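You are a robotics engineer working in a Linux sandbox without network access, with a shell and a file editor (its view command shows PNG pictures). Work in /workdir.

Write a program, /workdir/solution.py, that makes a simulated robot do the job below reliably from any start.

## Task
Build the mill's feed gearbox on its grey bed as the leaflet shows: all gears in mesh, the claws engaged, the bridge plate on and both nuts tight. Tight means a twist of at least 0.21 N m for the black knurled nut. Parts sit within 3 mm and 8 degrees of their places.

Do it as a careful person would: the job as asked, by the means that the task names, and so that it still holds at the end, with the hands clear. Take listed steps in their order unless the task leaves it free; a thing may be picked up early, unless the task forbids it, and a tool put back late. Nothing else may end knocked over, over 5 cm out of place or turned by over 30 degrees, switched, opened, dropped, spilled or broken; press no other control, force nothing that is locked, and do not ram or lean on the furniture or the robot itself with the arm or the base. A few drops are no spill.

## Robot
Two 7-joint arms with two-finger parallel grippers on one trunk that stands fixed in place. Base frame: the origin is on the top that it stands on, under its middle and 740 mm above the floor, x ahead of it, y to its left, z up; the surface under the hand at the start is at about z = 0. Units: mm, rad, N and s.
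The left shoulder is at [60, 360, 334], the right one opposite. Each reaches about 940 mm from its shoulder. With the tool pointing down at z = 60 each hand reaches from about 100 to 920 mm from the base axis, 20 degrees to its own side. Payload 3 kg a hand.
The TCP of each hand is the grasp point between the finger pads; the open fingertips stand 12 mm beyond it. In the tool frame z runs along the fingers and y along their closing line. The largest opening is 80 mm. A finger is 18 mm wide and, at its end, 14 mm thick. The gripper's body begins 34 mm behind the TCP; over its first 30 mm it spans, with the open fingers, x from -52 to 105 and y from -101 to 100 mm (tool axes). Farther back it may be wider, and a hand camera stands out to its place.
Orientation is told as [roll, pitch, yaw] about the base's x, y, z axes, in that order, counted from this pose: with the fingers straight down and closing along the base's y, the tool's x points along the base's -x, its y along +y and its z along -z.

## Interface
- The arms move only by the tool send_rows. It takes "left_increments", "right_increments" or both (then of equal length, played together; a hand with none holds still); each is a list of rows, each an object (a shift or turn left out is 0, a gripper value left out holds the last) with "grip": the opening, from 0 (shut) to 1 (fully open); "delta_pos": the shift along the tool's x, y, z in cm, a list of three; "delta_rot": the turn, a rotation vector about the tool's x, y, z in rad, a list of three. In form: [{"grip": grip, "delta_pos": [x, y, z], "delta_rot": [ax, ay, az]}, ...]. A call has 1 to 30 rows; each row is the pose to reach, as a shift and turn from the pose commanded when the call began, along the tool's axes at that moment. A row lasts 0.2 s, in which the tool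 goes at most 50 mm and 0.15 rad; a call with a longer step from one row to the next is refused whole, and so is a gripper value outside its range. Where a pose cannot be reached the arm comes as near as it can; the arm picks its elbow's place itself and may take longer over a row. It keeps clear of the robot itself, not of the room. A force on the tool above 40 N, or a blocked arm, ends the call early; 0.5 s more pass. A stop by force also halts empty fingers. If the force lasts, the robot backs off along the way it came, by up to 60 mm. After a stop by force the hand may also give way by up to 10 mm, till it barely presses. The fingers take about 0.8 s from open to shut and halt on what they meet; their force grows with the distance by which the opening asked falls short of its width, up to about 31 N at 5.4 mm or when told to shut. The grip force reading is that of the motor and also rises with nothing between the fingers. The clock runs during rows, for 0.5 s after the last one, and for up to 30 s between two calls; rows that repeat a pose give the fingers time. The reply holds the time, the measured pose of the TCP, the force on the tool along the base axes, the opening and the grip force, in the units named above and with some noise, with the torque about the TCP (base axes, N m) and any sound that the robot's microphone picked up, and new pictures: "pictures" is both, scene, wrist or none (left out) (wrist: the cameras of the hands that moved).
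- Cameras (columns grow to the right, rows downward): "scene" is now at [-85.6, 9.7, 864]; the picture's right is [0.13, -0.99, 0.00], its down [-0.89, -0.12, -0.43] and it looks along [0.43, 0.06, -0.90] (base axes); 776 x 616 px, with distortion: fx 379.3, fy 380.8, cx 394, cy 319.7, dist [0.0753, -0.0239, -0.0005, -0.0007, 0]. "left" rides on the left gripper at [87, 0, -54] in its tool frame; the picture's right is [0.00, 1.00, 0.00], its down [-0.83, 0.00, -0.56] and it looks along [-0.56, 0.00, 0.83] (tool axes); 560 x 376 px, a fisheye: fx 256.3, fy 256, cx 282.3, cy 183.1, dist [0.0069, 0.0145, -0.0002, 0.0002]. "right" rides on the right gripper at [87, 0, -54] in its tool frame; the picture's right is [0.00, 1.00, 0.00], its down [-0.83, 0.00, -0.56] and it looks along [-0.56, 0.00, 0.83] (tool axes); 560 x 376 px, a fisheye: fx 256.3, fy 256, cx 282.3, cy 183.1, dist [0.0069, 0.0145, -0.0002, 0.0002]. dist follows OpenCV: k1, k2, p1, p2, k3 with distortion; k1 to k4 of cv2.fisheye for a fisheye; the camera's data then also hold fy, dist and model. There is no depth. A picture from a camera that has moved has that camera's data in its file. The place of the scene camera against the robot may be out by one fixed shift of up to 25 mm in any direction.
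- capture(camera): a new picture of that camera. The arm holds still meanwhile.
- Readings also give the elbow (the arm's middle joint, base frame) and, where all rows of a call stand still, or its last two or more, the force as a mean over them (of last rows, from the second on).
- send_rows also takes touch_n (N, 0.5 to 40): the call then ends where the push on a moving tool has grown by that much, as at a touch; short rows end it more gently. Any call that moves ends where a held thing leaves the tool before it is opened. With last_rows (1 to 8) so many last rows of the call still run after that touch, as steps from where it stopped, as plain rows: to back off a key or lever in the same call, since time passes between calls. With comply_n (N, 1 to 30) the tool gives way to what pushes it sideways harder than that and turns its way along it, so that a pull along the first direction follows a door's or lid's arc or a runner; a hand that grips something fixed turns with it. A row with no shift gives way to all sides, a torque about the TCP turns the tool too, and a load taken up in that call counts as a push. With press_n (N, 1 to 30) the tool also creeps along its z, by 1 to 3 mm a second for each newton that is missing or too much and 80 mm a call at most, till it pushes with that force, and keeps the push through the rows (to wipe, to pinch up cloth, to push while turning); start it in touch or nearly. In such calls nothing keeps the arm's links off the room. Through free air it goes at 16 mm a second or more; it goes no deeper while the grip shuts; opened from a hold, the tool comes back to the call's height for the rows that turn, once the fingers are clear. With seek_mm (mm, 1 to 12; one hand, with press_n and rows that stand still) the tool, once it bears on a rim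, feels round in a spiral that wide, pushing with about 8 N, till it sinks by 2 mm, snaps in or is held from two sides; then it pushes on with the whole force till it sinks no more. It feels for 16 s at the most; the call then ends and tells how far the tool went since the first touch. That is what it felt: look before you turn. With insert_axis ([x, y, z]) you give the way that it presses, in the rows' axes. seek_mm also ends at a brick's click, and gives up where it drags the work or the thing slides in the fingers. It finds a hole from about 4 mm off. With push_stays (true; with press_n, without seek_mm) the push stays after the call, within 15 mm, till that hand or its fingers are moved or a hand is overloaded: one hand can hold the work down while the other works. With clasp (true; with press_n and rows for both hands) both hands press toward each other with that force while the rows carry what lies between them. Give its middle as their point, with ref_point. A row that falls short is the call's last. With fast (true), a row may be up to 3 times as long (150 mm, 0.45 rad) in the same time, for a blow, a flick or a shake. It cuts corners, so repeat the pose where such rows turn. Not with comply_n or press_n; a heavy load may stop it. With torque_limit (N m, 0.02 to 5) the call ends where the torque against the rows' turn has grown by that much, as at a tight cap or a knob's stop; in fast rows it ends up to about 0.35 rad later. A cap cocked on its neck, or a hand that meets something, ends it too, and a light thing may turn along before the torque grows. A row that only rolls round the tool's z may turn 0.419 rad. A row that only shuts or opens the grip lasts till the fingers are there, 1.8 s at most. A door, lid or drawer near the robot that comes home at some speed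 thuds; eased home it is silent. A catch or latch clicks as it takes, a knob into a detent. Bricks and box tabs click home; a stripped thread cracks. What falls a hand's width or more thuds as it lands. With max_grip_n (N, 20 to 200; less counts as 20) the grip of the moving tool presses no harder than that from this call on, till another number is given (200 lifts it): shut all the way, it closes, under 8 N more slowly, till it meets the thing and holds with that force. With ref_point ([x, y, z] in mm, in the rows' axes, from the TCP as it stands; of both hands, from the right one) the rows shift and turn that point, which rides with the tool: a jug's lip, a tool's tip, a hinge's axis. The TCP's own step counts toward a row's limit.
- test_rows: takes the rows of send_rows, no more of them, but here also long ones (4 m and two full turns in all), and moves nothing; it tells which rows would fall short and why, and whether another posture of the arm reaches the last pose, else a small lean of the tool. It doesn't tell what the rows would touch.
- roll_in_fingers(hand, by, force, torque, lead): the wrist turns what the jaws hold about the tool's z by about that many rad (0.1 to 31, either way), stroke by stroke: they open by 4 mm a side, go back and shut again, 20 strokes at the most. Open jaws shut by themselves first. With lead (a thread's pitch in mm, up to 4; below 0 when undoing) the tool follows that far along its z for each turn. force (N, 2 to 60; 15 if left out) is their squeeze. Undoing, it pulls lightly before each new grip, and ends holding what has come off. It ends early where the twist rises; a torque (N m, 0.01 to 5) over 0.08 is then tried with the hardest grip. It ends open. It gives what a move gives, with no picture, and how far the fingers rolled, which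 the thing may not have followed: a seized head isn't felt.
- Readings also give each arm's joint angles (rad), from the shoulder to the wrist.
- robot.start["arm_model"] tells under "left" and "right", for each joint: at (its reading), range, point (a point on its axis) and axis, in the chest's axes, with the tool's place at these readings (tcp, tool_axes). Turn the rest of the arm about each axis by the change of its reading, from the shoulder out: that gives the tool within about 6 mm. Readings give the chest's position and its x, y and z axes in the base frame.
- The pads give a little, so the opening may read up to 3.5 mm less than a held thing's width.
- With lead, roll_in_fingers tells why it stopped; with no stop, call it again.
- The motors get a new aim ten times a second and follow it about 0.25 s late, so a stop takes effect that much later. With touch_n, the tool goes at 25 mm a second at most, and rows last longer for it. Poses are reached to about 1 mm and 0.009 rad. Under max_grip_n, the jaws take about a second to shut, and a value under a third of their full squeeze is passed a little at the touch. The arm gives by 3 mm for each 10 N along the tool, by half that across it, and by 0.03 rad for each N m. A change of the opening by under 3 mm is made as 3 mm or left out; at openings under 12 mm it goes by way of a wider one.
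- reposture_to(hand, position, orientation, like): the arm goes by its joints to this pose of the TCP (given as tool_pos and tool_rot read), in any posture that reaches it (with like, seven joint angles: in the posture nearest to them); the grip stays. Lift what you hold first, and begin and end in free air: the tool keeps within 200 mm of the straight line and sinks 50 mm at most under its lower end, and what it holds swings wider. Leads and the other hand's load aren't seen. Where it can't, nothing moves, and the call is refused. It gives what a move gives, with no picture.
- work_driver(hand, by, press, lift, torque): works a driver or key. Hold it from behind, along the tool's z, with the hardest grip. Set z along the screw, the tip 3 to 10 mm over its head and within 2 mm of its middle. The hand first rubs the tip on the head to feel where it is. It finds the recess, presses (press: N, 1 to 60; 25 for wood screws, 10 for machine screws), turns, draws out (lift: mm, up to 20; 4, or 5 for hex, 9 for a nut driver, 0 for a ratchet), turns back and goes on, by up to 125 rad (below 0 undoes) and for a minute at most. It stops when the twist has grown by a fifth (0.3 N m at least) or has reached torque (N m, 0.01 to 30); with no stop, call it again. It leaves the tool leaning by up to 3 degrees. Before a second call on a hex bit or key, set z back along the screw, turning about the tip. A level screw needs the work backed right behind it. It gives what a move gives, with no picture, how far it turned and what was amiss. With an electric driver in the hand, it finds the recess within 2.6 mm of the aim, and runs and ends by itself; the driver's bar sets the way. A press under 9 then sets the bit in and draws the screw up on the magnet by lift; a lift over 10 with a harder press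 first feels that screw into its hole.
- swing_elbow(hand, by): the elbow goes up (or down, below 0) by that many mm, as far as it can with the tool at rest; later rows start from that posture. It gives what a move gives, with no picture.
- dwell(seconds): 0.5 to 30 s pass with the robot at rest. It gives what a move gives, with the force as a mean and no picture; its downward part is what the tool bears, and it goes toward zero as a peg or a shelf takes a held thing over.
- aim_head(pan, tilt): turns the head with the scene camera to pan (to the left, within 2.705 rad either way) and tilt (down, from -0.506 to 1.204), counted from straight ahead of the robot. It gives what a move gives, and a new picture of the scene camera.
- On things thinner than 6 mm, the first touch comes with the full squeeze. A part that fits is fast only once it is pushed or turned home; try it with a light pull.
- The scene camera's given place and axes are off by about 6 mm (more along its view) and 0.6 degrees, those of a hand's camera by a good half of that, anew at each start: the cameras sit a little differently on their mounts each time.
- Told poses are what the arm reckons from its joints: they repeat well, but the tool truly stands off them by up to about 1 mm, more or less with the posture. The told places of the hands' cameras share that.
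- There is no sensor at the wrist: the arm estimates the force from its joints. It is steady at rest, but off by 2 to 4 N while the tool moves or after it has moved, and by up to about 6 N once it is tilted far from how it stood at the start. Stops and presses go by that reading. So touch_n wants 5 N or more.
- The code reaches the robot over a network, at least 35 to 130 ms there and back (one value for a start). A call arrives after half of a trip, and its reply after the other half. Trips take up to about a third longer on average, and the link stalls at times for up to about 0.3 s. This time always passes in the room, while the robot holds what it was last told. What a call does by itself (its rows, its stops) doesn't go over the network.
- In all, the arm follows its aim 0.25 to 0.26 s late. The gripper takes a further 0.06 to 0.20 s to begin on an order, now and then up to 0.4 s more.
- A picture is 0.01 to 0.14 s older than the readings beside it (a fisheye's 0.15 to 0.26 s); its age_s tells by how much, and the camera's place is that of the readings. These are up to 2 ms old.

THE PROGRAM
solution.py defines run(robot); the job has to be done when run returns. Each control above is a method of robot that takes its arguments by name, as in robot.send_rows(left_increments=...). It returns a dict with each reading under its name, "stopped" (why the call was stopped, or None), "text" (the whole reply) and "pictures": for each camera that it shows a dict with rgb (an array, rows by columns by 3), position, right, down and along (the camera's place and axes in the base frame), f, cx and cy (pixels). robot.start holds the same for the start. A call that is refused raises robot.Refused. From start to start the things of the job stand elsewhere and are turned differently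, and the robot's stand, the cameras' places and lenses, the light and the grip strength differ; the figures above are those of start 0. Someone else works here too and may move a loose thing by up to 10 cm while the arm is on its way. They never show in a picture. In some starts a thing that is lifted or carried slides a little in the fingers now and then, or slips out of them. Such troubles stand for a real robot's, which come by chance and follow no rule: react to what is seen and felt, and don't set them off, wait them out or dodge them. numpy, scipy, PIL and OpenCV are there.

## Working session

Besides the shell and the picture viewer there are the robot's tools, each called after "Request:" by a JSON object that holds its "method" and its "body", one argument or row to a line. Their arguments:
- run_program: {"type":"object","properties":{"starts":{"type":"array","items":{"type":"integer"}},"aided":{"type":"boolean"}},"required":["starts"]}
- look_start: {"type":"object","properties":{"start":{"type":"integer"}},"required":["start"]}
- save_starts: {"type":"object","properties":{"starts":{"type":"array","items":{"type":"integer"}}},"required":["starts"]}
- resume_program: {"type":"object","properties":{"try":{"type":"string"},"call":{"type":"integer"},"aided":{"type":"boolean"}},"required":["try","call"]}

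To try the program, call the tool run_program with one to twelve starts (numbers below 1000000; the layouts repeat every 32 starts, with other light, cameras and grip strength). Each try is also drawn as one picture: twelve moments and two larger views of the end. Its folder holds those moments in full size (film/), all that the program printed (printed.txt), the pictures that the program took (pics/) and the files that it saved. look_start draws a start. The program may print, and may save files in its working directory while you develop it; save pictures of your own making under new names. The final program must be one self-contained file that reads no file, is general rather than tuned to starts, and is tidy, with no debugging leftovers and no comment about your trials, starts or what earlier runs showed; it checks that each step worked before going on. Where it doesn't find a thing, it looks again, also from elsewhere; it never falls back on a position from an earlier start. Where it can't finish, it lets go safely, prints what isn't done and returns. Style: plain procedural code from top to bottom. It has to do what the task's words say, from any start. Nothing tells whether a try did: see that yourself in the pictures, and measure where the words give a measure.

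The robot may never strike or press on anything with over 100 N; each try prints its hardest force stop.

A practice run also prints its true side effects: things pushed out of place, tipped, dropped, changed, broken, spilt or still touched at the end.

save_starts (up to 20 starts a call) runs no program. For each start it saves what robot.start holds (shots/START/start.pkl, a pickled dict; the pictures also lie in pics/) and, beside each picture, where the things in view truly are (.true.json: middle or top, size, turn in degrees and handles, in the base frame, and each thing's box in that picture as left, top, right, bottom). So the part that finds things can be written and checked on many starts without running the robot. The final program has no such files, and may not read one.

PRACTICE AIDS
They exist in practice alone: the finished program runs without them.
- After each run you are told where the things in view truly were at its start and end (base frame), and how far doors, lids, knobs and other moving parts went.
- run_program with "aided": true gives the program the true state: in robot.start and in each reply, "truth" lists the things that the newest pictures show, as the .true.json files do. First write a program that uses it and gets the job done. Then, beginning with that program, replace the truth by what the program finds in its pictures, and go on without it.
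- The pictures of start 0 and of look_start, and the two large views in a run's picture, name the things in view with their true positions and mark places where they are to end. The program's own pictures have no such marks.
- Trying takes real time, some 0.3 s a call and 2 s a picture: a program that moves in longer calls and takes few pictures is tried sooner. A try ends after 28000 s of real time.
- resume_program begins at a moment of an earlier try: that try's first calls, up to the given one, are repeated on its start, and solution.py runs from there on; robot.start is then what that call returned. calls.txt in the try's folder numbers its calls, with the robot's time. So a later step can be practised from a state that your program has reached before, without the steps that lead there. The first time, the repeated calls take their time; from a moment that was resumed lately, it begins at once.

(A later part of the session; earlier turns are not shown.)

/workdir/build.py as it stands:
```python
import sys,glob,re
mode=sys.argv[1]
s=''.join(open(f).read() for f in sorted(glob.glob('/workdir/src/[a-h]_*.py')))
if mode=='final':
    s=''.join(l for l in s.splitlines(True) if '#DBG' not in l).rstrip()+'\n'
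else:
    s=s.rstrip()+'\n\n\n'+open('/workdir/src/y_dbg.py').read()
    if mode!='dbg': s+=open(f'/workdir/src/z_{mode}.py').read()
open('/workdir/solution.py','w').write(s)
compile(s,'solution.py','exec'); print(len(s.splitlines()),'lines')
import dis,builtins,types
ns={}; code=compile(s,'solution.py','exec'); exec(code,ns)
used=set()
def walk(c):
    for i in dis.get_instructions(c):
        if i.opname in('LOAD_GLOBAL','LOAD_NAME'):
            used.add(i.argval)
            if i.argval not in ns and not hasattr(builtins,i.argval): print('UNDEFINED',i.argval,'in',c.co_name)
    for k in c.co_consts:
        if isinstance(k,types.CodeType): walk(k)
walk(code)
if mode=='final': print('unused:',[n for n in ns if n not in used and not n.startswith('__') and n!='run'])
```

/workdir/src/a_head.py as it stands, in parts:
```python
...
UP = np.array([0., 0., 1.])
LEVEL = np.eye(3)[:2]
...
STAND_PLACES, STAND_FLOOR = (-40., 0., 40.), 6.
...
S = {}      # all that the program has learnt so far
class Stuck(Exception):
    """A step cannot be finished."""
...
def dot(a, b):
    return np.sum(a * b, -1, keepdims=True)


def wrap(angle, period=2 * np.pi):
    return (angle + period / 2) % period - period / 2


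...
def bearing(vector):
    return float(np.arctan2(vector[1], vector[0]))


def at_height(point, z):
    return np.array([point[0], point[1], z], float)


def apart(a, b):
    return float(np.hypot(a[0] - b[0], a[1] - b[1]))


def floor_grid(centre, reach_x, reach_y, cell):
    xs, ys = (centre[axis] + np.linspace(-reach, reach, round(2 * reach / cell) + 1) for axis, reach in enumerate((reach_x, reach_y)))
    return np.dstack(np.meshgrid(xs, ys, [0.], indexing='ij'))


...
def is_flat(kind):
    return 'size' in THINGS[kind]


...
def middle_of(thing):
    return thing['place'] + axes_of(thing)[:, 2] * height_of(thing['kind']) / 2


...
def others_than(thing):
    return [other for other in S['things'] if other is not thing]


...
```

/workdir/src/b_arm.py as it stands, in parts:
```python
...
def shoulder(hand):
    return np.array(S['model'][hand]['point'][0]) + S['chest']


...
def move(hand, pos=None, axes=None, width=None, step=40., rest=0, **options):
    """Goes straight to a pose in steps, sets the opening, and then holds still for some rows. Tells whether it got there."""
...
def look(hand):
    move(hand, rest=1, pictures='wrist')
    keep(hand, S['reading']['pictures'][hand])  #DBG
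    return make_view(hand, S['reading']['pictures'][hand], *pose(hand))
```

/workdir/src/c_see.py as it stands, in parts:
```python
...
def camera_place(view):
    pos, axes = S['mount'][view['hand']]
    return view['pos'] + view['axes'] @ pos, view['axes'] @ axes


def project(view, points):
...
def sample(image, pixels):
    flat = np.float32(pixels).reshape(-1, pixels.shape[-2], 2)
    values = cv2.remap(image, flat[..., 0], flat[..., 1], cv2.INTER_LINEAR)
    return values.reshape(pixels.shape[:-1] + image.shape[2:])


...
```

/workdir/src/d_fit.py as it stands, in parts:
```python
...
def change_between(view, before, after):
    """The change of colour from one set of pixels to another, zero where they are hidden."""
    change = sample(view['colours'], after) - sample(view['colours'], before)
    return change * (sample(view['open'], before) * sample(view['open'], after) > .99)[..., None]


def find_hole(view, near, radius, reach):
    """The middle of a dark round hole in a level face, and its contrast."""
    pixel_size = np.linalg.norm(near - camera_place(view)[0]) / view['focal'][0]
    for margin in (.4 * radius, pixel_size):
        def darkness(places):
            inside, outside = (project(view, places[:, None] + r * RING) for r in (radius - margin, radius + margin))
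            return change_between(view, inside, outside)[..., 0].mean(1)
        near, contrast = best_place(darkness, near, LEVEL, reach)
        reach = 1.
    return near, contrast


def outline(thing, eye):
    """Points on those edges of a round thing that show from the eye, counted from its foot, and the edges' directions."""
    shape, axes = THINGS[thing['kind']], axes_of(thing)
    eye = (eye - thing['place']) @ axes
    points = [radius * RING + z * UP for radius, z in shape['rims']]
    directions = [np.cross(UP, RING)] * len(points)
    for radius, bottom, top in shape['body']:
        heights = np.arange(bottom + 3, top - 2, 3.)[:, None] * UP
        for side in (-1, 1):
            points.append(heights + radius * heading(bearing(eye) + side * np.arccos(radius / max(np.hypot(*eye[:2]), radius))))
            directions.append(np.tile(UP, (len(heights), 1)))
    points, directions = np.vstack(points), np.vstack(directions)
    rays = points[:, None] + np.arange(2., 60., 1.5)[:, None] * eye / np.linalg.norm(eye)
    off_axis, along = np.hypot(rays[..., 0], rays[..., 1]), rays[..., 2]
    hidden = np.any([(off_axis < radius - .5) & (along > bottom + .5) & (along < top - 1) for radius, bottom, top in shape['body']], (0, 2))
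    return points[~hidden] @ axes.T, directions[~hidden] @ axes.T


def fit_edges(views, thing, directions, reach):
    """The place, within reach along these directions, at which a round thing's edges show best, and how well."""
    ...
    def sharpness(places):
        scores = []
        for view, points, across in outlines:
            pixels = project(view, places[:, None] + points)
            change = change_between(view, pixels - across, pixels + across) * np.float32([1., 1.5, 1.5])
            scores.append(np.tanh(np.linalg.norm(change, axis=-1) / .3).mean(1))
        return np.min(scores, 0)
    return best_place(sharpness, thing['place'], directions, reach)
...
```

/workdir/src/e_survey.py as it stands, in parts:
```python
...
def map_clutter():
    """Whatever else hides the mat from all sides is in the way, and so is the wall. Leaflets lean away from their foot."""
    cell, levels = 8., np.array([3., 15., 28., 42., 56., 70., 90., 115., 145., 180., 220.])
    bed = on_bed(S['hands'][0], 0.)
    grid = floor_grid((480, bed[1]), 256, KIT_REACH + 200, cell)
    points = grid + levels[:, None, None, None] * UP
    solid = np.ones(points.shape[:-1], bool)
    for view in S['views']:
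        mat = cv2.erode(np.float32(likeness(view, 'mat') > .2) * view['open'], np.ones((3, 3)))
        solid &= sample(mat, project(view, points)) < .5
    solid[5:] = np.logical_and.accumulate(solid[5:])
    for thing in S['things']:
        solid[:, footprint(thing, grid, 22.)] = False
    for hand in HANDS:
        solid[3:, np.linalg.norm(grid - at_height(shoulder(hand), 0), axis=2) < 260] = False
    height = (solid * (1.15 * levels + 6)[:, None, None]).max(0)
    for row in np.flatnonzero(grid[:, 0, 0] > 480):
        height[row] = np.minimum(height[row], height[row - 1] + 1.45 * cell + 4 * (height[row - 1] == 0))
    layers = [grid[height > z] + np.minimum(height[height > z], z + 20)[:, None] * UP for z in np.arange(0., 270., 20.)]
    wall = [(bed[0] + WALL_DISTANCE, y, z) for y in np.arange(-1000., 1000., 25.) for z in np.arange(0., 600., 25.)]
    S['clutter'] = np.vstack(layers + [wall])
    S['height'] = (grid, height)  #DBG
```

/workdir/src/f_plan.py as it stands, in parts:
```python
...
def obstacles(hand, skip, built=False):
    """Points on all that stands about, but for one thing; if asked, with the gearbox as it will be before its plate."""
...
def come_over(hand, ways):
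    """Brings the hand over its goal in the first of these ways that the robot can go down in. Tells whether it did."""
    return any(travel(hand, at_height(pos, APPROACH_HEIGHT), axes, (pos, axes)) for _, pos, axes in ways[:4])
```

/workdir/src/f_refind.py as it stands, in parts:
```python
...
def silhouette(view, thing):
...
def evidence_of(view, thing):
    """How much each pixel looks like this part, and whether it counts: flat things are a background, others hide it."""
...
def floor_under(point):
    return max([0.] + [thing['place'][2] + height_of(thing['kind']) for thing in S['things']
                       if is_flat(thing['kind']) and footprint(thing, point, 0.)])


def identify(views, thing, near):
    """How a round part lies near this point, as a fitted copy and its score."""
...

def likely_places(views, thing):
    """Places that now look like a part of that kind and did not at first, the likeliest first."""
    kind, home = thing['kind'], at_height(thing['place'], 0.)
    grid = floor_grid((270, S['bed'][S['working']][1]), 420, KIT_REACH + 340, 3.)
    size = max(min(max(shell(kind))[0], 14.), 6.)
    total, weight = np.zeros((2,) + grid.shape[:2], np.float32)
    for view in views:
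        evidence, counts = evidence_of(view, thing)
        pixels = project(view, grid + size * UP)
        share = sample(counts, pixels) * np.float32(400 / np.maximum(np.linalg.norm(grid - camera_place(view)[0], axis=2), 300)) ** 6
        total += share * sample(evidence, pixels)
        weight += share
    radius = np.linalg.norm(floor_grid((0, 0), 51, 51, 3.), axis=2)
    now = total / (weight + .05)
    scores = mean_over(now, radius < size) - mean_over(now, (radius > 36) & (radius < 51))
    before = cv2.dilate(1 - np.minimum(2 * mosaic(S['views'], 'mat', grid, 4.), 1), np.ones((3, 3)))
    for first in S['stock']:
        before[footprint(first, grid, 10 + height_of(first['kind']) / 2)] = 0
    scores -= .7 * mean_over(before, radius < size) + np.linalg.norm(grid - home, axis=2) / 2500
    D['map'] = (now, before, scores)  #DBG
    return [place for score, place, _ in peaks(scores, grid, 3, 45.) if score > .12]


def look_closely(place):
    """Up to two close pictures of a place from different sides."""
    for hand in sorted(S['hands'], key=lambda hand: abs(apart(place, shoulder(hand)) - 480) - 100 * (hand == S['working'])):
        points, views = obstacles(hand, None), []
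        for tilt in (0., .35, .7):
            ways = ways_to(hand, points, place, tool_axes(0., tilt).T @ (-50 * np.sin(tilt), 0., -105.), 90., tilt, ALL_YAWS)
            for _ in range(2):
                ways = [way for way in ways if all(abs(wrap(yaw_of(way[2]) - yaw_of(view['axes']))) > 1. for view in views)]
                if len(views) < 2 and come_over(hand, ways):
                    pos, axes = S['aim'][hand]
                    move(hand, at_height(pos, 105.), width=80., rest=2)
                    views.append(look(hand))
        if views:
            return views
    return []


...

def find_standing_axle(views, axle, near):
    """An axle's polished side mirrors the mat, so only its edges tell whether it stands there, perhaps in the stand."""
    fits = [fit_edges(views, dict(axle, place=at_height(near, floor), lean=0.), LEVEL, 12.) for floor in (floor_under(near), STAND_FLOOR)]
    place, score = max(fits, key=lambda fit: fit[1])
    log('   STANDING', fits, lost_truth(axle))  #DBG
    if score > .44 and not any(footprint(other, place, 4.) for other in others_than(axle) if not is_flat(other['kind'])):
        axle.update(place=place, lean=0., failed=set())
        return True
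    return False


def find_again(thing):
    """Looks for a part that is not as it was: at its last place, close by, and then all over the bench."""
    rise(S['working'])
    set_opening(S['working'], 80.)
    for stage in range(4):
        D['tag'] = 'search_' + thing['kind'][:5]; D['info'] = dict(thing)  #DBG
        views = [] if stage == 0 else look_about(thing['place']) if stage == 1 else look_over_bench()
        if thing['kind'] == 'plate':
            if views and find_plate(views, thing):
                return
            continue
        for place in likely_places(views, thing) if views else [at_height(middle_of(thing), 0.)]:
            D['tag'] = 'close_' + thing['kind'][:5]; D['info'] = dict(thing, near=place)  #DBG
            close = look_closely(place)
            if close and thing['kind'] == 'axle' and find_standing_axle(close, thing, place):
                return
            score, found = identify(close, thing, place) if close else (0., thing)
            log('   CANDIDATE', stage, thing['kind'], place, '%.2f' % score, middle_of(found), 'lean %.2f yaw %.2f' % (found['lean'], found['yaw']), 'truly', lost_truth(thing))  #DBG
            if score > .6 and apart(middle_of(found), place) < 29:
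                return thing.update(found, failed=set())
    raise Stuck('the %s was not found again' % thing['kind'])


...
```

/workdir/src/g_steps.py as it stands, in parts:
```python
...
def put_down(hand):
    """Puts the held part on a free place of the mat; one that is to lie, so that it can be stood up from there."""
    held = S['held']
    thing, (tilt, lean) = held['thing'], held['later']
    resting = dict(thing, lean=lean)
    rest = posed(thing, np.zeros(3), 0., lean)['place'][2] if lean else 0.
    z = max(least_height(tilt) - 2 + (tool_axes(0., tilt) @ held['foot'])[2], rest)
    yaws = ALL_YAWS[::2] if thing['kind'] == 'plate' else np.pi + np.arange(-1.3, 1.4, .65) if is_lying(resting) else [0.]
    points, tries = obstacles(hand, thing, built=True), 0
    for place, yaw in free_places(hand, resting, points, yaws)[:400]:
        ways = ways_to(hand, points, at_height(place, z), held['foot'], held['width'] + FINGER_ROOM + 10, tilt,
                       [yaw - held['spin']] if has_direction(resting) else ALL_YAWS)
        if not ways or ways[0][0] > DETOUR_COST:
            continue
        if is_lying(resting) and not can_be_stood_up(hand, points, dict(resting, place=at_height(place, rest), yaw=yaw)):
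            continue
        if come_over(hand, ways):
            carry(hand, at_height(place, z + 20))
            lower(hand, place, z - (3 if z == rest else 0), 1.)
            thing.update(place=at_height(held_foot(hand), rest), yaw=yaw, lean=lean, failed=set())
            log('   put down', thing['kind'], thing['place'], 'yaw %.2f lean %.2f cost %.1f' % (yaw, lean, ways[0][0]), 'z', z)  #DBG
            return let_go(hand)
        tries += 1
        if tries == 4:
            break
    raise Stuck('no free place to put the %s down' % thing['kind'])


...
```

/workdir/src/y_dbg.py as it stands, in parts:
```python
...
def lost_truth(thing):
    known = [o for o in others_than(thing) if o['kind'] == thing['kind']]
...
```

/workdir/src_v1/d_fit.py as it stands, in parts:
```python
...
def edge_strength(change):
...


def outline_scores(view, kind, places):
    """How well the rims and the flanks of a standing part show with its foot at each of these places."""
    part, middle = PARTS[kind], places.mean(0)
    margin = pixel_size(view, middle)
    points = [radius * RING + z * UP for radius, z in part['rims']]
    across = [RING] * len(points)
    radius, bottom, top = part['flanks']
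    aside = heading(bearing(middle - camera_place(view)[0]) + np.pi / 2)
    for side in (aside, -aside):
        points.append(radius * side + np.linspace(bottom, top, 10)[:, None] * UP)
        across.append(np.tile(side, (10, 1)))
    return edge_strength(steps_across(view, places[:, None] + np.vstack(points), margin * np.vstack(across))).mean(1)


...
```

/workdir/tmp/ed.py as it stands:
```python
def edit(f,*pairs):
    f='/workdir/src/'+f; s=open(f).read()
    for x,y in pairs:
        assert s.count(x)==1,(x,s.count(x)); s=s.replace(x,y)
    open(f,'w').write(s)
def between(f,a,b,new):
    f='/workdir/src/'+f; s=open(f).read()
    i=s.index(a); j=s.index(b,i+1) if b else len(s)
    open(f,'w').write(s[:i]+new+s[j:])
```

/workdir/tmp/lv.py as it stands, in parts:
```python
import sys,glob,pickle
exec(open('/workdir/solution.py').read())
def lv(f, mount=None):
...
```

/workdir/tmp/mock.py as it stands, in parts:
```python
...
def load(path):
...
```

```bash
cd /workdir && python3 build.py dbg && cat > tmp/ax.py <<'E'
exec(open('/workdir/tmp/lv.py').read())
def pairs(pattern='/workdir/runs/*/*close_axle.pkl'):
    out=[]; last=None
    for f in sorted(glob.glob(pattern)):
        d=pickle.load(open(f,'rb')); n=int(f.split('/')[-1][1:4])
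        key=(f.split('/')[-2],tuple(d['info']['near'].round(1)))
        if last==(key,n-1) and len(out[-1])==1: out[-1].append(f)
        else: out.append([f])
        last=(key,n)
    return out
def setup(fs):
    views=[lv(f) for f in fs]; d=views[0]['d']
    S['things']=d['things']; near=d['info']['near']
    thing=[t for t in S['things'] if t['kind']==d['info']['kind'] and np.allclose(t['place'],d['info']['place'])][0]
    T={}
    for v in views:
        for t in v['d']['truth'] or []:
            if 'axle' in t['name'] and 'stand' not in t['name'] and all(np.linalg.norm(t['centre']-middle_of(o))>6 for o in others_than(thing) if o['kind']=='axle'):
                T[tuple(t['centre'])]=t
    T=sorted(T.values(),key=lambda t:apart(t['centre'],near))
    return views,thing,near,(T[0] if T else None)
if __name__=='__main__':
    for i,fs in enumerate(pairs()):
        views,thing,near,t=setup(fs)
        print(i,fs[0][14:-15],len(fs),near[:2].round(),t and (t['centre'],t['tilt'],round(apart(t['centre'],near))))
E
python3 tmp/ax.py
```

```text
1608 lines
0 034_start73/v032 2 [207. 204.] ([205.0, 205.0, 44.0], 5, 2)
1 034_start73/v035 2 [153. 241.] ([205.0, 205.0, 44.0], 5, 63)
2 034_start73/v037 2 [615. 247.] ([205.0, 205.0, 44.0], 5, 412)
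3 034_start73/v039 2 [258. 547.] ([205.0, 205.0, 44.0], 5, 346)
4 034_start73/v054 2 [267. -86.] ([205.0, 205.0, 44.0], 5, 298)
5 034_start73/v056 2 [264. 187.] ([205.0, 205.0, 44.0], 5, 62)
6 034_start73/v058 2 [168. 220.] ([205.0, 205.0, 44.0], 5, 40)
7 034_start73/v073 2 [267. -86.] ([205.0, 205.0, 44.0], 5, 298)
8 034_start73/v075 2 [264. 187.] ([205.0, 205.0, 44.0], 5, 62)
9 034_start73/v077 2 [168. 220.] ([205.0, 205.0, 44.0], 5, 40)
10 034_start74/v032 2 [236. 140.] ([235.0, 141.0, 44.0], 0, 1)
11 034_start74/v036 2 [267.  87.] ([235.0, 141.0, 44.0], 0, 63)
12 034_start74/v038 2 [237. 147.] ([235.0, 141.0, 44.0], 0, 6)
13 034_start74/v040 2 [ 561. -255.] ([235.0, 141.0, 44.0], 0, 513)
14 034_start74/v056 2 [ 267. -186.] ([235.0, 141.0, 44.0], 0, 329)
15 034_start74/v058 2 [267.  87.] ([235.0, 141.0, 44.0], 0, 63)
16 034_start74/v060 2 [273. 240.] ([235.0, 141.0, 44.0], 0, 106)
17 034_start74/v076 2 [ 267. -186.] ([235.0, 141.0, 44.0], 0, 329)
18 034_start74/v078 2 [267.  87.] ([235.0, 141.0, 44.0], 0, 63)
19 034_start74/v080 2 [273. 240.] ([235.0, 141.0, 44.0], 0, 106)
20 035_start75/v034 2 [242. 306.] ([245.0, 306.0, 58.0], 0, 3)
21 035_start75/v039 2 [267. 187.] ([245.0, 306.0, 58.0], 0, 121)
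22 035_start75/v041 1 [663. 463.] ([245.0, 306.0, 58.0], 0, 446)
23 035_start75/v042 2 [ 81. 145.] ([245.0, 306.0, 58.0], 0, 230)
24 035_start75/v057 2 [267. -86.] None
25 035_start75/v059 2 [264. 187.] ([245.0, 306.0, 58.0], 0, 121)
26 035_start75/v061 1 [219. 352.] ([245.0, 306.0, 58.0], 0, 53)
27 035_start75/v075 2 [267. -86.] None
28 035_start75/v077 2 [264. 187.] ([245.0, 306.0, 58.0], 0, 121)
29 035_start75/v079 1 [219. 352.] ([245.0, 306.0, 58.0], 0, 53)
30 035_start76/v034 2 [259. 591.] ([259.0, 591.0, 58.0], 0, 0)
31 035_start76/v039 2 [267. 387.] ([259.0, 591.0, 58.0], 0, 205)
32 035_start76/v041 2 [255. 588.] ([259.0, 591.0, 58.0], 0, 5)
33 035_start76/v057 2 [267. 114.] ([259.0, 591.0, 58.0], 0, 477)
34 035_start76/v059 2 [255. 579.] ([259.0, 591.0, 58.0], 0, 13)
35 035_start76/v061 2 [219. 624.] ([259.0, 591.0, 58.0], 1, 52)
36 035_start76/v077 2 [267. 114.] ([259.0, 591.0, 58.0], 0, 477)
37 035_start76/v079 2 [255. 579.] ([259.0, 591.0, 58.0], 0, 13)
38 035_start76/v081 2 [222. 624.] ([259.0, 591.0, 58.0], 0, 50)
39 035_start77/v036 2 [132.  36.] ([138.0, 91.0, 5.0], 90, 55)
40 035_start77/v040 2 [132. 103.] ([138.0, 91.0, 5.0], 90, 14)
41 035_start77/v046 2 [310. 155.] ([311.0, 155.0, 5.0], 90, 1)
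42 035_start77/v050 2 [319. 118.] ([310.0, 162.0, 5.0], 90, 45)
43 035_start77/v054 2 [306. 172.] ([310.0, 162.0, 5.0], 90, 11)
44 039_start78/v032 2 [288. 265.] ([288.0, 264.0, 44.0], 0, 1)
45 039_start79/v032 2 [231. 215.] ([235.0, 217.0, 44.0], 8, 4)
46 039_start79/v036 2 [237. 220.] ([154.0, 255.0, 5.0], 90, 90)
47 039_start79/v039 2 [138. 230.] ([154.0, 255.0, 5.0], 90, 30)
48 039_start79/v043 2 [243. 262.] ([246.0, 258.0, 58.0], 0, 5)
49 039_start79/v049 2 [143. 239.] ([154.0, 255.0, 5.0], 90, 19)
50 039_start79/v053 2 [246. 292.] ([242.0, 305.0, 48.0], 26, 14)
51 039_start79/v056 1 [618. 224.] ([242.0, 305.0, 48.0], 26, 385)
52 039_start79/v057 2 [267. 137.] ([242.0, 305.0, 48.0], 26, 170)
53 039_start79/v073 2 [ 267. -136.] None
54 039_start79/v075 2 [267. 137.] ([242.0, 305.0, 48.0], 26, 170)
55 039_start79/v077 2 [276. 299.] ([242.0, 305.0, 48.0], 26, 34)
56 039_start79/v093 2 [ 267. -136.] None
57 039_start79/v095 2 [267. 140.] ([242.0, 305.0, 48.0], 26, 167)
58 039_start79/v097 2 [276. 299.] ([242.0, 305.0, 48.0], 26, 34)
59 039_start80/v032 2 [250. 271.] ([249.0, 271.0, 58.0], 0, 1)
60 039_start80/v038 2 [246. 299.] ([235.0, 338.0, 25.0], 90, 40)
61 039_start80/v041 2 [234. 325.] ([235.0, 338.0, 25.0], 90, 14)
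62 039_start80/v047 1 [240. 340.] ([233.0, 335.0, 25.0], 90, 8)
63 039_start80/v052 2 [228. 342.] ([233.0, 335.0, 25.0], 90, 9)
64 039_start80/v056 2 [242. 336.] ([233.0, 335.0, 25.0], 90, 9)
65 039_start80/v062 2 [230. 338.] ([233.0, 335.0, 25.0], 90, 4)
66 039_start80/v066 2 [243. 336.] ([233.0, 335.0, 25.0], 90, 10)
67 039_start80/v070 2 [230. 341.] ([233.0, 335.0, 25.0], 90, 7)
68 039_start80/v076 2 [231. 337.] ([233.0, 335.0, 25.0], 90, 3)
69 039_start80/v080 2 [243. 337.] ([233.0, 335.0, 25.0], 90, 10)
70 039_start80/v086 2 [230. 339.] ([233.0, 335.0, 25.0], 90, 5)
71 039_start80/v090 2 [242. 336.] ([233.0, 335.0, 25.0], 90, 9)
72 039_start80/v094 2 [241. 337.] ([233.0, 335.0, 25.0], 90, 8)
73 039_start80/v098 2 [474.  41.] ([474.0, 42.0, 5.0], 90, 1)
```

```bash
cd /workdir && cat > tmp/ax2.py <<'E'
__name__='x'
exec(open('/workdir/tmp/ax.py').read())
import time
def straight_edges(view, near):
    eye, axes = camera_place(view)
    square = floor_grid((0, 0), 90, 90, .5) @ axes.T + near
    colours = sample(view['colours'], project(view, square))
    ends = []
    for channel, gain in zip(cv2.split(colours), (110, 330, 330)):
        lines = cv2.createLineSegmentDetector(quant=1.).detect(np.uint8(np.clip(110 + gain * channel, 0, 255)))[0]
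        ends += [line.reshape(2, 2) for line in ([] if lines is None else lines) if apart(*line.reshape(2, 2)) > 30]
    rays = sample(np.float32(square), np.array(ends)) - eye
    rays = rays[(sample(view['open'], project(view, eye + rays.mean(1))) > .9)]
    normals = np.cross(rays[:, 0], rays[:, 1])
    return eye, rays.mean(1), normals / np.linalg.norm(normals, axis=1, keepdims=True)

def side_scores(view, points, lines):
    eye = camera_place(view)[0]
    across = np.cross(lines, points - eye)
    across /= np.linalg.norm(across, axis=-1, keepdims=True)
    px = np.linalg.norm(points - eye, axis=-1, keepdims=True) / view['focal'][0]
    return [np.tanh(np.linalg.norm(change_between(view, *(project(view, points + side * across * (5 + way * px)) for way in (-1, 1))) * np.float32([1., 1.5, 1.5]), axis=-1) / .3) for side in (-1, 1)]

def find_axle(views, axle, near, verbose=False):
    views = [dict(view) for view in views]
    for view in views:
        for other in others_than(axle):
            if not is_flat(other['kind']):
                view['open'] = view['open'] * (1 - cv2.dilate(silhouette(view, other), np.ones((3, 3))))
    (e1, r1, n1), (e2, r2, n2) = [straight_edges(view, near + 35 * UP) for view in views]
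    C = []
    for ray, a in zip(r1, n1):
        for b in n2:
            line = np.cross(a, b)
            if np.linalg.norm(line) < .1: continue
            line /= np.linalg.norm(line) * np.sign(line[2])
            meet = e1 + ray * ((e2 - e1) @ b) / (ray @ b)
            if apart(meet, near) > 70 or not -10 < meet[2] < 105: continue
            for s in (-5, 5):
                for t in (-5, 5):
                    C.append((np.linalg.solve([a, b, line], [a @ e1 + s, b @ e2 + t, line @ meet]), line))
    if not C: return None, 0, 0
    P, L = np.array(C).transpose(1, 0, 2)
    pts = P[:, None] + np.arange(-70, 71, 2.)[:, None] * L[:, None]
    sc = np.array([s for view in views for s in side_scores(view, pts, L[:, None])])
    cs = np.cumsum(sc, -1); W = (cs[..., 35:] - cs[..., :-35]) / 35
    feet = pts[:, :-35] - 3 * L[:, None]
    W = np.sqrt(W.min(0) * W.mean(0)) * (feet[..., 2] > -3) * (feet[..., 2] < 32)
    best = []
    for k in np.argsort(-W.max(1))[:6]:
        trial = dict(axle, place=feet[k, W[k].argmax()], yaw=bearing(L[k]), lean=np.arccos(L[k][2]))
        trial['place'], score = fit_edges(views, trial, [L[k]], 8.)
        best.append((W[k].max(), score, trial))
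    w, score, trial = max(best, key=lambda b: b[0]+b[1])
    return trial, w, score, len(C), len(n1), len(n2)
sel=[int(a) for a in sys.argv[1:]]
for i,fs in enumerate(pairs()):
    if len(fs)<2 or sel and i not in sel: continue
    views,thing,near,t=setup(fs); t0=time.time()
    r=find_axle(views,thing,near); f=r[0]
    d=t and apart(t['centre'],near)
    if f is None: print(i,'none',d); continue
    print(i,'P' if t and d<70 else '-', 'd %3.0f'%(d or 0),'w %.2f s %.2f'%r[1:3],r[3:],'lean %.0f'%np.degrees(f['lean']),t and t['tilt'], 'err',(middle_of(f)-t['centre']).round(1) if t and d<100 else middle_of(f).round(),'%.1fs'%(time.time()-t0))
E
python3 tmp/ax2.py
```

```text
0 P d   2 w 0.53 s 0.35 (2516, 38, 44) lean 4 5 err [ 0.2 -0.7 -6.8] 0.3s
1 P d  63 w 0.15 s 0.53 (20, 30, 30) lean 23 5 err [-118.5   68.3   -3.1] 0.1s
2 - d 412 w 0.44 s 0.28 (356, 37, 20) lean 12 5 err [602. 234.  25.] 0.1s
3 - d 346 w 0.13 s 0.14 (16, 7, 7) lean 53 5 err [241. 631.  25.] 0.1s
4 - d 298 w 0.24 s 0.22 (276, 17, 12) lean 88 5 err [265. -79.  24.] 0.1s
5 P d  62 w 0.41 s 0.45 (1452, 44, 26) lean 4 5 err [-0.9  0.1  0.3] 0.2s
6 P d  40 w 0.45 s 0.45 (768, 34, 27) lean 5 5 err [ 0.5 -1.4 -1.5] 0.2s
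7 - d 298 w 0.24 s 0.21 (244, 17, 10) lean 89 5 err [265. -79.  23.] 0.1s
8 P d  62 w 0.44 s 0.47 (1176, 42, 27) lean 4 5 err [-0.7 -0.4  0.8] 0.2s
9 P d  40 w 0.49 s 0.44 (684, 38, 24) lean 5 5 err [-0.1  0.3  0.4] 0.2s
10 P d   1 w 0.33 s 0.48 (2316, 31, 35) lean 1 0 err [ 0.5 -0.1 -0.1] 0.3s
11 P d  63 w 0.44 s 0.34 (1408, 38, 30) lean 89 0 err [  6.1 -27.6 -36.3] 0.2s
12 P d   6 w 0.35 s 0.50 (2956, 37, 42) lean 2 0 err [ 0.4  0.2 -0.2] 0.3s
13 - d 513 w 0.42 s 0.30 (1336, 34, 14) lean 30 0 err [ 564. -238.   45.] 0.2s
14 - d 329 w 0.24 s 0.21 (272, 17, 16) lean 89 0 err [ 286. -180.   20.] 0.1s
15 P d  63 w 0.40 s 0.33 (936, 35, 27) lean 90 0 err [  6.6 -28.8 -34.7] 0.2s
16 - d 106 w 0.27 s 0.25 (356, 17, 12) lean 90 0 err [280. 179.   4.] 0.1s
17 - d 329 w 0.23 s 0.22 (228, 15, 17) lean 90 0 err [ 271. -180.   20.] 0.1s
18 P d  63 w 0.46 s 0.31 (1076, 34, 29) lean 89 0 err [  6.3 -25.5 -39.3] 0.2s
19 - d 106 w 0.27 s 0.25 (292, 20, 9) lean 90 0 err [281. 181.   3.] 0.1s
20 P d   3 w 0.59 s 0.52 (500, 16, 27) lean 4 0 err [ 1.6 -0.3  2.8] 0.1s
21 - d 121 w 0.54 s 0.39 (732, 31, 23) lean 88 0 err [244. 230.  26.] 0.1s
23 - d 230 w 0.15 s 0.10 (464, 11, 21) lean 51 0 err [ 37. 213.  54.] 0.1s
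24 - d   0 w 0.25 s 0.28 (28, 7, 3) lean 74 None err [265. -77.  25.] 0.1s
25 - d 121 w 0.51 s 0.34 (1024, 29, 27) lean 89 0 err [230. 232.  24.] 0.2s
27 - d   0 w 0.27 s 0.25 (32, 6, 3) lean 88 None err [266. -77.  27.] 0.1s
28 - d 121 w 0.52 s 0.35 (1140, 31, 30) lean 88 0 err [230. 231.  25.] 0.2s
30 P d   0 w 0.34 s 0.35 (964, 21, 25) lean 1 0 err [-1.   0.4 -0.7] 0.2s
31 - d 205 w 0.27 s 0.39 (508, 34, 30) lean 3 0 err [272. 380.  31.] 0.1s
32 P d   5 w 0.36 s 0.27 (772, 15, 25) lean 2 0 err [  2.6   9.9 -27.2] 0.1s
33 - d 477 w 0.37 s 0.36 (1576, 32, 27) lean 87 0 err [268. 120.  19.] 0.2s
34 P d  13 w 0.39 s 0.48 (972, 18, 25) lean 1 0 err [-0.7  1.4 -0.3] 0.2s
35 P d  52 w 0.37 s 0.33 (528, 19, 13) lean 86 1 err [-29.3 -25.2 -40.9] 0.1s
36 - d 477 w 0.38 s 0.36 (1520, 34, 28) lean 89 0 err [269. 121.  16.] 0.2s
37 P d  13 w 0.39 s 0.43 (828, 21, 20) lean 1 0 err [-1.1  1.3  0.1] 0.1s
38 P d  50 w 0.46 s 0.42 (764, 16, 19) lean 88 0 err [-27.1 -21.6 -43. ] 0.1s
39 P d  55 w 0.73 s 0.69 (1868, 37, 38) lean 87 90 err [ 0.5 -1.2 -1.3] 0.2s
40 P d  14 w 0.64 s 0.74 (840, 31, 20) lean 89 90 err [-0.8  0.3 -0.3] 0.1s
41 P d   1 w 0.67 s 0.71 (136, 7, 7) lean 88 90 err [-0.6  0.1 -1.9] 0.1s
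42 P d  45 w 0.78 s 0.78 (156, 13, 8) lean 89 90 err [-0.2 -0.8 -0.7] 0.1s
43 P d  11 w 0.71 s 0.75 (168, 10, 11) lean 89 90 err [-0.5 -0.  -1.5] 0.1s
44 P d   1 w 0.40 s 0.64 (2156, 30, 56) lean 2 0 err [-0.1  0.6  0.4] 0.3s
45 P d   4 w 0.53 s 0.64 (2124, 33, 43) lean 8 8 err [-1.8  1.2 -0.2] 0.2s
46 - d  90 w 0.40 s 0.38 (1548, 37, 34) lean 89 90 err [117.8 -17.7  21.3] 0.2s
47 P d  30 w 0.24 s 0.43 (140, 28, 29) lean 22 90 err [-73.7  22.9  19.4] 0.1s
48 P d   5 w 0.63 s 0.41 (2072, 49, 41) lean 1 0 err [ -0.2   1.1 -10.3] 0.3s
49 P d  19 w 0.26 s 0.37 (120, 39, 35) lean 21 90 err [-19.7  64.2  29.8] 0.1s
50 P d  14 w 0.49 s 0.53 (1856, 38, 20) lean 25 26 err [-0.9  0.9  1.2] 0.2s
52 - d 170 w 0.36 s 0.27 (1820, 35, 30) lean 58 26 err [269. 207.  28.] 0.2s
53 - d   0 w 0.24 s 0.30 (224, 15, 12) lean 89 None err [315. -74.  20.] 0.1s
54 - d 170 w 0.33 s 0.33 (2120, 33, 31) lean 70 26 err [264. 197.  24.] 0.3s
55 P d  34 w 0.49 s 0.60 (2352, 41, 29) lean 25 26 err [-1.   1.   0.6] 0.3s
56 - d   0 w 0.23 s 0.30 (280, 14, 16) lean 88 None err [315. -70.  20.] 0.1s
57 - d 167 w 0.33 s 0.30 (1596, 30, 29) lean 19 26 err [264. 194.  31.] 0.3s
58 P d  34 w 0.48 s 0.43 (2344, 32, 30) lean 25 26 err [-0.8  0.4 -0.5] 0.3s
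59 P d   1 w 0.45 s 0.43 (3480, 54, 39) lean 0 0 err [ 0.3  0.3 -0.4] 0.5s
60 P d  40 w 0.74 s 0.75 (792, 32, 27) lean 87 90 err [ 1.1  0.5 -3.9] 0.2s
61 P d  14 w 0.76 s 0.75 (432, 33, 29) lean 87 90 err [ 0.8 -0.7 -4.1] 0.1s
63 P d   9 w 0.72 s 0.69 (44, 26, 35) lean 8 90 err [9.9 2.2 1.8] 0.1s
64 P d   9 w 0.81 s 0.84 (908, 24, 36) lean 89 90 err [ 1.  -0.7  0.7] 0.2s
65 P d   4 w 0.44 s 0.52 (52, 33, 35) lean 11 90 err [-1.9  7.6 33.4] 0.1s
66 P d  10 w 0.81 s 0.87 (1228, 26, 40) lean 85 90 err [1.1 0.2 2.8] 0.2s
67 P d   7 w 0.22 s 0.36 (24, 28, 35) lean 28 90 err [-79.4  14.5   9.3] 0.1s
68 P d   3 w 0.22 s 0.31 (48, 32, 33) lean 27 90 err [-76.2   2.5  19.2] 0.1s
69 P d  10 w 0.80 s 0.86 (700, 22, 31) lean 89 90 err [ 1.2 -0.3  3. ] 0.2s
70 P d   5 w 0.48 s 0.43 (20, 33, 31) lean 7 90 err [-1.9 16.8 31.5] 0.1s
71 P d   9 w 0.84 s 0.88 (696, 22, 28) lean 89 90 err [ 1.1 -0.9 -3.2] 0.1s
72 P d   8 w 0.84 s 0.89 (876, 24, 27) lean 89 90 err [ 1.6 -0.2  1.3] 0.2s
73 P d   1 w 0.67 s 0.76 (1972, 48, 35) lean 89 90 err [ 1.6 -0.1 -0.6] 0.3s
```

```bash
cd /workdir && cat > tmp/e1.py <<'E'
exec(open('/workdir/tmp/ed.py').read())
between('d_fit.py','def outline(','def outline_','') if 0 else None
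edit('d_fit.py',('''def find_hole(view''','''def edge_strength(view, before, after):
    return np.tanh(np.linalg.norm(change_between(view, before, after) * np.float32([1., 1.5, 1.5]), axis=-1) / .3)


def find_hole(view'''),
('''            change = change_between(view, pixels - across, pixels + across) * np.float32([1., 1.5, 1.5])
            scores.append(np.tanh(np.linalg.norm(change, axis=-1) / .3).mean(1))
''','''            scores.append(edge_strength(view, pixels - across, pixels + across).mean(1))
'''))
edit('f_refind.py',('''def likely_places(''','''def straight_edges(view, centre):
    """For each straight edge near a point, the ray to its middle and the normal of the plane in which the camera sees it."""
    eye, axes = camera_place(view)
    colours = sample(view['colours'], project(view, centre + floor_grid((0, 0), 90, 90, .5) @ axes.T))
    edges = []
    for channel in cv2.split(np.uint8(np.clip(110 + colours * (110, 330, 330), 0, 255))):
        lines = cv2.createLineSegmentDetector(quant=1.).detect(channel)[0]
        for ends in [] if lines is None else lines.reshape(-1, 2, 2):
            rays = centre - eye + (ends[:, ::-1] / 2 - 90) @ axes[:, :2].T
            if apart(*ends) > 30:
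                edges.append((rays.mean(0), unit(np.cross(*rays))))
    return edges


def axle_lines(views, near):
    """Every line, as a point and a direction, on which an axle near this point would show one of the edges in both views."""
    (eye, _), (other_eye, _) = map(camera_place, views)
    edges, other_edges = (straight_edges(view, near + 35 * UP) for view in views)
    lines = []
    for ray, normal in edges:
        for _, other_normal in other_edges:
            line = np.cross(normal, other_normal)
            point = eye + ray * ((other_eye - eye) @ other_normal) / (ray @ other_normal)
            if np.linalg.norm(line) > .25 and abs(unit(line)[2]) > .17 and apart(point, near) < 70 and -10 < point[2] < 105:
                lines += [(point + np.linalg.solve([normal, other_normal, line], (side, other_side, 0.)), unit(line * line[2]))
                          for side in (-5., 5.) for other_side in (-5., 5.)]
    return lines


def find_raised_axle(views, axle, near):
    """An axle that stands or leans mirrors the mat, so it is known by its edges alone. Returns a score and a fitted copy."""
    lines = axle_lines(views, near)
    if not lines:
        return 0., axle
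    points, directions = np.array(lines)[:, None].transpose(2, 0, 1, 3)
    points, sides = points + np.arange(-72., 73., 2.)[:, None] * directions, []
    for view in views:
        across, free = unit(np.cross(directions, points - camera_place(view)[0])), dict(view, open=evidence_of(view, axle)[1])
        for side in (across, -across):
            strength = np.cumsum(edge_strength(free, project(view, points + 4.4 * side), project(view, points + 5.6 * side)), 1)
            sides.append((strength[:, 36:] - strength[:, :-36]) / 36)
    feet = points[:, :-36] - directions
    scores = np.sqrt(np.min(sides, 0) * np.mean(sides, 0)) * (np.abs(feet[..., 2] - 14) < 18)
    fits = []
    for index in np.argsort(-scores.max(1))[:6]:
        line = directions[index, 0]
        trial = dict(axle, place=feet[index, scores[index].argmax()], yaw=bearing(line), lean=np.arccos(line[2]))
        trials = [(trial, [line], 8.)]
        if trial['lean'] < .17:
            middle = middle_of(trial)
            trials = [(dict(axle, place=at_height(middle, floor), lean=0.), LEVEL, 3.) for floor in (floor_under(middle), STAND_FLOOR)]
        for trial, *search in trials:
            place, score = fit_edges(views, trial, *search)
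            fits.append((scores[index].max() + score - .2, dict(trial, place=place)))
    log('   RAISED %.2f' % max(fit[0] for fit in fits), lost_truth(axle))  #DBG
    return max(fits, key=lambda fit: fit[0])


def likely_places('''))
between('f_refind.py','def find_standing_axle','def find_again','''def examine(views, thing, near):
    """How a part is placed near this point, as a score and a fitted copy."""
    fits = [identify(views, thing, near)]
    if apart(middle_of(fits[0][1]), near) > 25:
        fits.append(identify(views, thing, at_height(middle_of(fits[0][1]), 0.)))
    if thing['kind'] == 'axle' and len(views) == 2:
        fits.append(find_raised_axle(views, thing, near))
    return max(fits, key=lambda fit: fit[0])


''')
edit('f_refind.py',('''            if close and thing['kind'] == 'axle' and find_standing_axle(close, thing, place):
                return
            score, found = identify(close, thing, place) if close else (0., thing)
''','''            score, found = examine(close, thing, place) if close else (0., thing)
'''),('''            if score > .6 and apart(middle_of(found), place) < 29:''','''            if score > .6:'''),
('''    for hand in sorted(S['hands'], key=lambda hand: abs(apart(place, shoulder(hand)) - 480) - 100 * (hand == S['working'])):
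        points, views = obstacles(hand, None), []
''','''    views = []
    for hand in sorted(S['hands'], key=lambda hand: abs(apart(place, shoulder(hand)) - 480) - 100 * (hand == S['working'])):
        points = obstacles(hand, None)
'''),('''                if len(views) < 2 and come_over(hand, ways):
                    pos, axes = S['aim'][hand]
                    move(hand, at_height(pos, 105.), width=80., rest=2)
                    views.append(look(hand))
        if views:
            return views
    return []
''','''                if come_over(hand, ways):
                    move(hand, at_height(S['aim'][hand][0], 105.), width=80., rest=2)
                    views.append(look(hand))
                if len(views) == 2:
                    return views
    return views
'''))
edit('a_head.py',('''def wrap(''','''def unit(vector):
    return vector / np.sqrt(dot(vector, vector))


def wrap('''))
edit('e_survey.py',('''    for row in np.flatnonzero(grid[:, 0, 0] > 480):''','''    beyond_mat = (grid[..., 0] <= 480) & solid[0].all(0)
    height[beyond_mat] = np.minimum(height[beyond_mat], 60.)
    for row in np.flatnonzero(grid[:, 0, 0] > 480):'''))
E
python3 tmp/e1.py && python3 build.py dbg && cat > tmp/ax3.py <<'E'
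__name__='x'
exec(open('/workdir/tmp/ax.py').read())
log=lambda *a:None
sel=[int(a) for a in sys.argv[1:]]
for i,fs in enumerate(pairs()):
    if len(fs)<2 or sel and i not in sel: continue
    views,thing,near,t=setup(fs); t0=time.time()
    s1,f1=find_raised_axle(views,thing,near)
    s,f=examine(views,thing,near)
    d=t and apart(t['centre'],near)
    print(i,'P' if t and d<70 else '-', 'd %3.0f'%(d or 0),'raised %.2f (%.0f) best %.2f'%(s1,np.degrees(f1['lean']),s),'ACC' if s>.6 else '   ','lean %.0f'%np.degrees(f['lean']),t and t['tilt'], 'err',(middle_of(f)-t['centre']).round(1) if t and d<100 else middle_of(f).round(),'%.1fs'%(time.time()-t0))
E
python3 tmp/ax3.py
```

```text
1672 lines
0 P d   2 raised 0.91 (0) best 0.91 ACC lean 0 5 err [-3.4  0.7  0. ] 1.4s
1 P d  63 raised 0.34 (12) best 0.34     lean 12 5 err [-24.2  15.2  18.1] 1.4s
2 - d 412 raised 0.51 (30) best 0.51     lean 30 5 err [590. 231.  59.] 1.2s
3 - d 346 raised 0.06 (50) best 0.06     lean 50 5 err [260. 582.  49.] 0.7s
4 - d 298 raised 0.34 (51) best 0.34     lean 51 5 err [273. -80.  21.] 2.1s
5 P d  62 raised 0.62 (0) best 0.62 ACC lean 0 5 err [-3.6  1.9  0. ] 2.2s
6 P d  40 raised 0.66 (0) best 0.66 ACC lean 0 5 err [-3.1  1.1  0. ] 1.6s
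7 - d 298 raised 0.18 (28) best 0.18     lean 28 5 err [230. -46.  43.] 2.0s
8 P d  62 raised 0.67 (0) best 0.67 ACC lean 0 5 err [-3.   1.8  0. ] 2.0s
9 P d  40 raised 0.65 (0) best 0.65 ACC lean 0 5 err [-3.2  1.4  0. ] 1.5s
10 P d   1 raised 0.75 (0) best 0.75 ACC lean 0 0 err [ 0.6 -0.1  0. ] 1.6s
11 P d  63 raised 0.63 (31) best 0.63 ACC lean 31 0 err [-16.5 -26.4 -23.1] 2.1s
12 P d   6 raised 0.70 (0) best 0.70 ACC lean 0 0 err [ 0.5 -0.2  0. ] 2.3s
13 - d 513 raised 0.57 (30) best 0.57     lean 30 0 err [ 577. -238.   67.] 1.0s
14 - d 329 raised 0.21 (42) best 0.29     lean 90 0 err [ 280. -219.    5.] 1.7s
15 P d  63 raised 0.56 (31) best 0.56     lean 31 0 err [-18.2 -26.5 -22.2] 1.9s
16 - d 106 raised 0.31 (78) best 0.31     lean 78 0 err [286. 193.   4.] 1.7s
17 - d 329 raised 0.18 (42) best 0.18     lean 42 0 err [ 253. -156.   66.] 1.3s
18 P d  63 raised 0.57 (31) best 0.57     lean 31 0 err [-16.5 -26.4 -22.9] 1.9s
19 - d 106 raised 0.24 (12) best 0.24     lean 12 0 err [279. 191.  26.] 1.7s
20 P d   3 raised 0.95 (0) best 0.95 ACC lean 0 0 err [0.3 0.4 0. ] 1.1s
21 - d 121 raised 0.43 (41) best 0.43     lean 41 0 err [236. 234.  19.] 1.9s
23 - d 230 raised 0.12 (55) best 0.12     lean 55 0 err [ 80. 187.  57.] 1.2s
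24 - d   0 raised 0.28 (43) best 0.28     lean 43 None err [295. -54.  46.] 1.6s
25 - d 121 raised 0.38 (46) best 0.38     lean 46 0 err [234. 218.  38.] 2.3s
27 - d   0 raised 0.27 (43) best 0.27     lean 43 None err [293. -53.  49.] 1.6s
28 - d 121 raised 0.28 (44) best 0.28     lean 44 0 err [230. 217.  40.] 1.6s
30 P d   0 raised 0.64 (0) best 0.64 ACC lean 0 0 err [-0.   0.6  0. ] 1.3s
31 - d 205 raised 0.46 (35) best 0.46     lean 35 0 err [228. 474.  23.] 2.1s
32 P d   5 raised 0.62 (0) best 0.62 ACC lean 0 0 err [-0.6  0.3  0. ] 1.2s
33 - d 477 raised 0.50 (41) best 0.50     lean 41 0 err [273. 115.  25.] 1.8s
34 P d  13 raised 0.71 (0) best 0.71 ACC lean 0 0 err [-0.6  0.2  0. ] 1.0s
35 P d  52 raised 0.45 (52) best 0.45     lean 52 1 err [-12.8  -4.7  -9.4] 1.5s
36 - d 477 raised 0.52 (41) best 0.52     lean 41 0 err [273. 115.  25.] 2.0s
37 P d  13 raised 0.71 (0) best 0.71 ACC lean 0 0 err [-0.6  0.6  0. ] 1.1s
38 P d  50 raised 0.60 (79) best 0.60 ACC lean 79 0 err [-27.1 -25.  -43.2] 1.6s
39 P d  55 raised 0.78 (67) best 0.84 ACC lean 90 90 err [-0.5  0.2  0. ] 1.8s
40 P d  14 raised 0.45 (26) best 0.98 ACC lean 90 90 err [-0.9  0.3  0. ] 1.0s
41 P d   1 raised 0.10 (0) best 1.03 ACC lean 90 90 err [-0.9 -0.7  0. ] 0.8s
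42 P d  45 raised 0.12 (0) best 0.96 ACC lean 90 90 err [-0.1 -0.8  0. ] 1.2s
43 P d  11 raised 0.16 (0) best 1.07 ACC lean 90 90 err [-0.1 -0.3  0. ] 0.8s
44 P d   1 raised 0.92 (0) best 0.92 ACC lean 0 0 err [ 0.  -0.1  0. ] 2.1s
45 P d   4 raised 0.74 (0) best 0.74 ACC lean 0 8 err [3.4 3.6 0. ] 1.5s
46 - d  90 raised 0.48 (14) best 0.48     lean 14 90 err [117.9 -51.7  49.8] 2.0s
47 P d  30 raised 0.93 (0) best 1.12 ACC lean 90 90 err [-1.5 -0.6  0. ] 1.2s
48 P d   5 raised 1.00 (0) best 1.00 ACC lean 0 0 err [-0.2  1.3  0. ] 1.7s
49 P d  19 raised 0.47 (25) best 1.05 ACC lean 90 90 err [-0.1  0.6  0. ] 0.8s
50 P d  14 raised 0.84 (25) best 0.84 ACC lean 25 26 err [-0.9  0.9  1.2] 1.8s
52 - d 170 raised 0.48 (58) best 0.48     lean 58 26 err [264. 180.  35.] 2.4s
53 - d   0 raised 0.11 (18) best 0.11     lean 18 None err [ 310. -101.   37.] 2.0s
54 - d 170 raised 0.44 (70) best 0.44     lean 70 26 err [264. 197.  24.] 2.4s
55 P d  34 raised 0.90 (26) best 0.90 ACC lean 26 26 err [-0.9  0.9  0.1] 1.6s
56 - d   0 raised 0.30 (35) best 0.30     lean 35 None err [ 283. -127.   27.] 2.0s
57 - d 167 raised 0.39 (11) best 0.39     lean 11 26 err [269. 198.  35.] 2.1s
58 P d  34 raised 0.76 (25) best 0.76 ACC lean 25 26 err [-0.8  0.4 -0.5] 1.9s
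59 P d   1 raised 0.85 (0) best 0.85 ACC lean 0 0 err [0.7 0.5 0. ] 1.8s
60 P d  40 raised 0.83 (13) best 0.99 ACC lean 90 90 err [ 0.8 -1.6  0. ] 1.5s
61 P d  14 raised 0.79 (33) best 0.96 ACC lean 90 90 err [ 0.2 -0.3  0. ] 1.0s
63 P d   9 raised 0.28 (26) best 0.86 ACC lean 90 90 err [ 0.3 -0.3  0. ] 1.0s
64 P d   9 raised 1.26 (79) best 1.26 ACC lean 79 90 err [0.2 1.2 2.2] 0.9s
65 P d   4 raised 0.96 (0) best 0.96 ACC lean 0 90 err [-4.  20.3 19. ] 1.3s
66 P d  10 raised 1.32 (79) best 1.32 ACC lean 79 90 err [ 1.3 -1.1  3.1] 1.1s
67 P d   7 raised 0.41 (10) best 0.86 ACC lean 90 90 err [ 0.4 -0.5  0. ] 1.1s
68 P d   3 raised 0.41 (11) best 0.90 ACC lean 90 90 err [ 0.5 -0.5  0. ] 1.1s
69 P d  10 raised 0.97 (47) best 0.97 ACC lean 47 90 err [-3.6  5.1 25.6] 0.9s
70 P d   5 raised 0.98 (0) best 0.98 ACC lean 0 90 err [-3.8 20.7 19. ] 1.1s
71 P d   9 raised 1.13 (78) best 1.13 ACC lean 78 90 err [ 0.2 -1.1 -1.6] 0.8s
72 P d   8 raised 1.25 (77) best 1.25 ACC lean 77 90 err [ 1.6 -1.  -1.6] 0.9s
73 P d   1 raised 0.58 (63) best 1.02 ACC lean 90 90 err [1.7 0.1 0. ] 1.2s
```

```bash
cd /workdir && cat > tmp/e1.py <<'E'
exec(open('/workdir/tmp/ed.py').read())
edit('f_refind.py',("fits.append((scores[index].max() + score - .2, dict(trial, place=place)))","fits.append((scores[index].max() + score - (.28 if trial['lean'] else .14), dict(trial, place=place)))"))
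between('f_refind.py','def examine','def find_again','''def examine(views, thing, near):
    """How a part is placed near this point, as a fitted copy, or None where it does not show clearly."""
    fits = [identify(views, thing, near)]
    if apart(middle_of(fits[0][1]), near) > 25:
        fits = [identify(views, thing, at_height(middle_of(fits[0][1]), 0.))]
    if thing['kind'] == 'axle' and len(views) == 2:
        fits.append(find_raised_axle(views, thing, near))
    for score, found in fits: log('   CANDIDATE', thing['kind'], near, '%.2f' % score, middle_of(found), 'lean %.2f yaw %.2f' % (found['lean'], found['yaw']), 'truly', lost_truth(thing))  #DBG
    clear = [(fit_edges(views, found, LEVEL, 2.)[1] - .15 * rank, found) for rank, (score, found) in enumerate(fits) if score > .6]
    return max(clear, key=lambda fit: fit[0], default=(0., None))[1]


''')
between('f_refind.py',"            score, found = examine(close","    raise Stuck('the %s was not found again'",'''            found = close and examine(close, thing, place)
            if found:
                return thing.update(found, failed=set())
''')
edit('f_refind.py',("    log('   RAISED %.2f' % max(fit[0] for fit in fits), lost_truth(axle))  #DBG\n",""))
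E
python3 tmp/e1.py && python3 build.py dbg && cat > tmp/ax3.py <<'E'
__name__='x'
exec(open('/workdir/tmp/ax.py').read())
log=lambda *a:None
sel=[int(a) for a in sys.argv[1:]]
for i,fs in enumerate(pairs()):
    if len(fs)<2 or sel and i not in sel: continue
    views,thing,near,t=setup(fs); t0=time.time()
    f=examine(views,thing,near)
    d=t and apart(t['centre'],near)
    if f is None:
        if t and d<70: print(i,'MISSED d %.0f'%d)
        continue
    e=middle_of(f)-t['centre'] if t else np.ones(3)*99
    if np.abs(e).max()>2 or abs(np.degrees(f['lean'])-t['tilt'])>2: print(i,'d %3.0f'%(d or 0),'lean %.0f'%np.degrees(f['lean']),t and t['tilt'], 'err',e.round(1))
E
python3 tmp/ax3.py
```

```text
1672 lines
0 d   2 lean 0 5 err [-3.4  0.7  0. ]
1 MISSED d 63
5 d  62 lean 0 5 err [-3.6  1.9  0. ]
6 d  40 lean 0 5 err [-3.1  1.1  0. ]
8 d  62 lean 0 5 err [-3.   1.8  0. ]
9 d  40 lean 0 5 err [-3.2  1.4  0. ]
11 MISSED d 63
15 MISSED d 63
18 MISSED d 63
35 MISSED d 52
38 MISSED d 50
45 d   4 lean 0 8 err [3.4 3.6 0. ]
```

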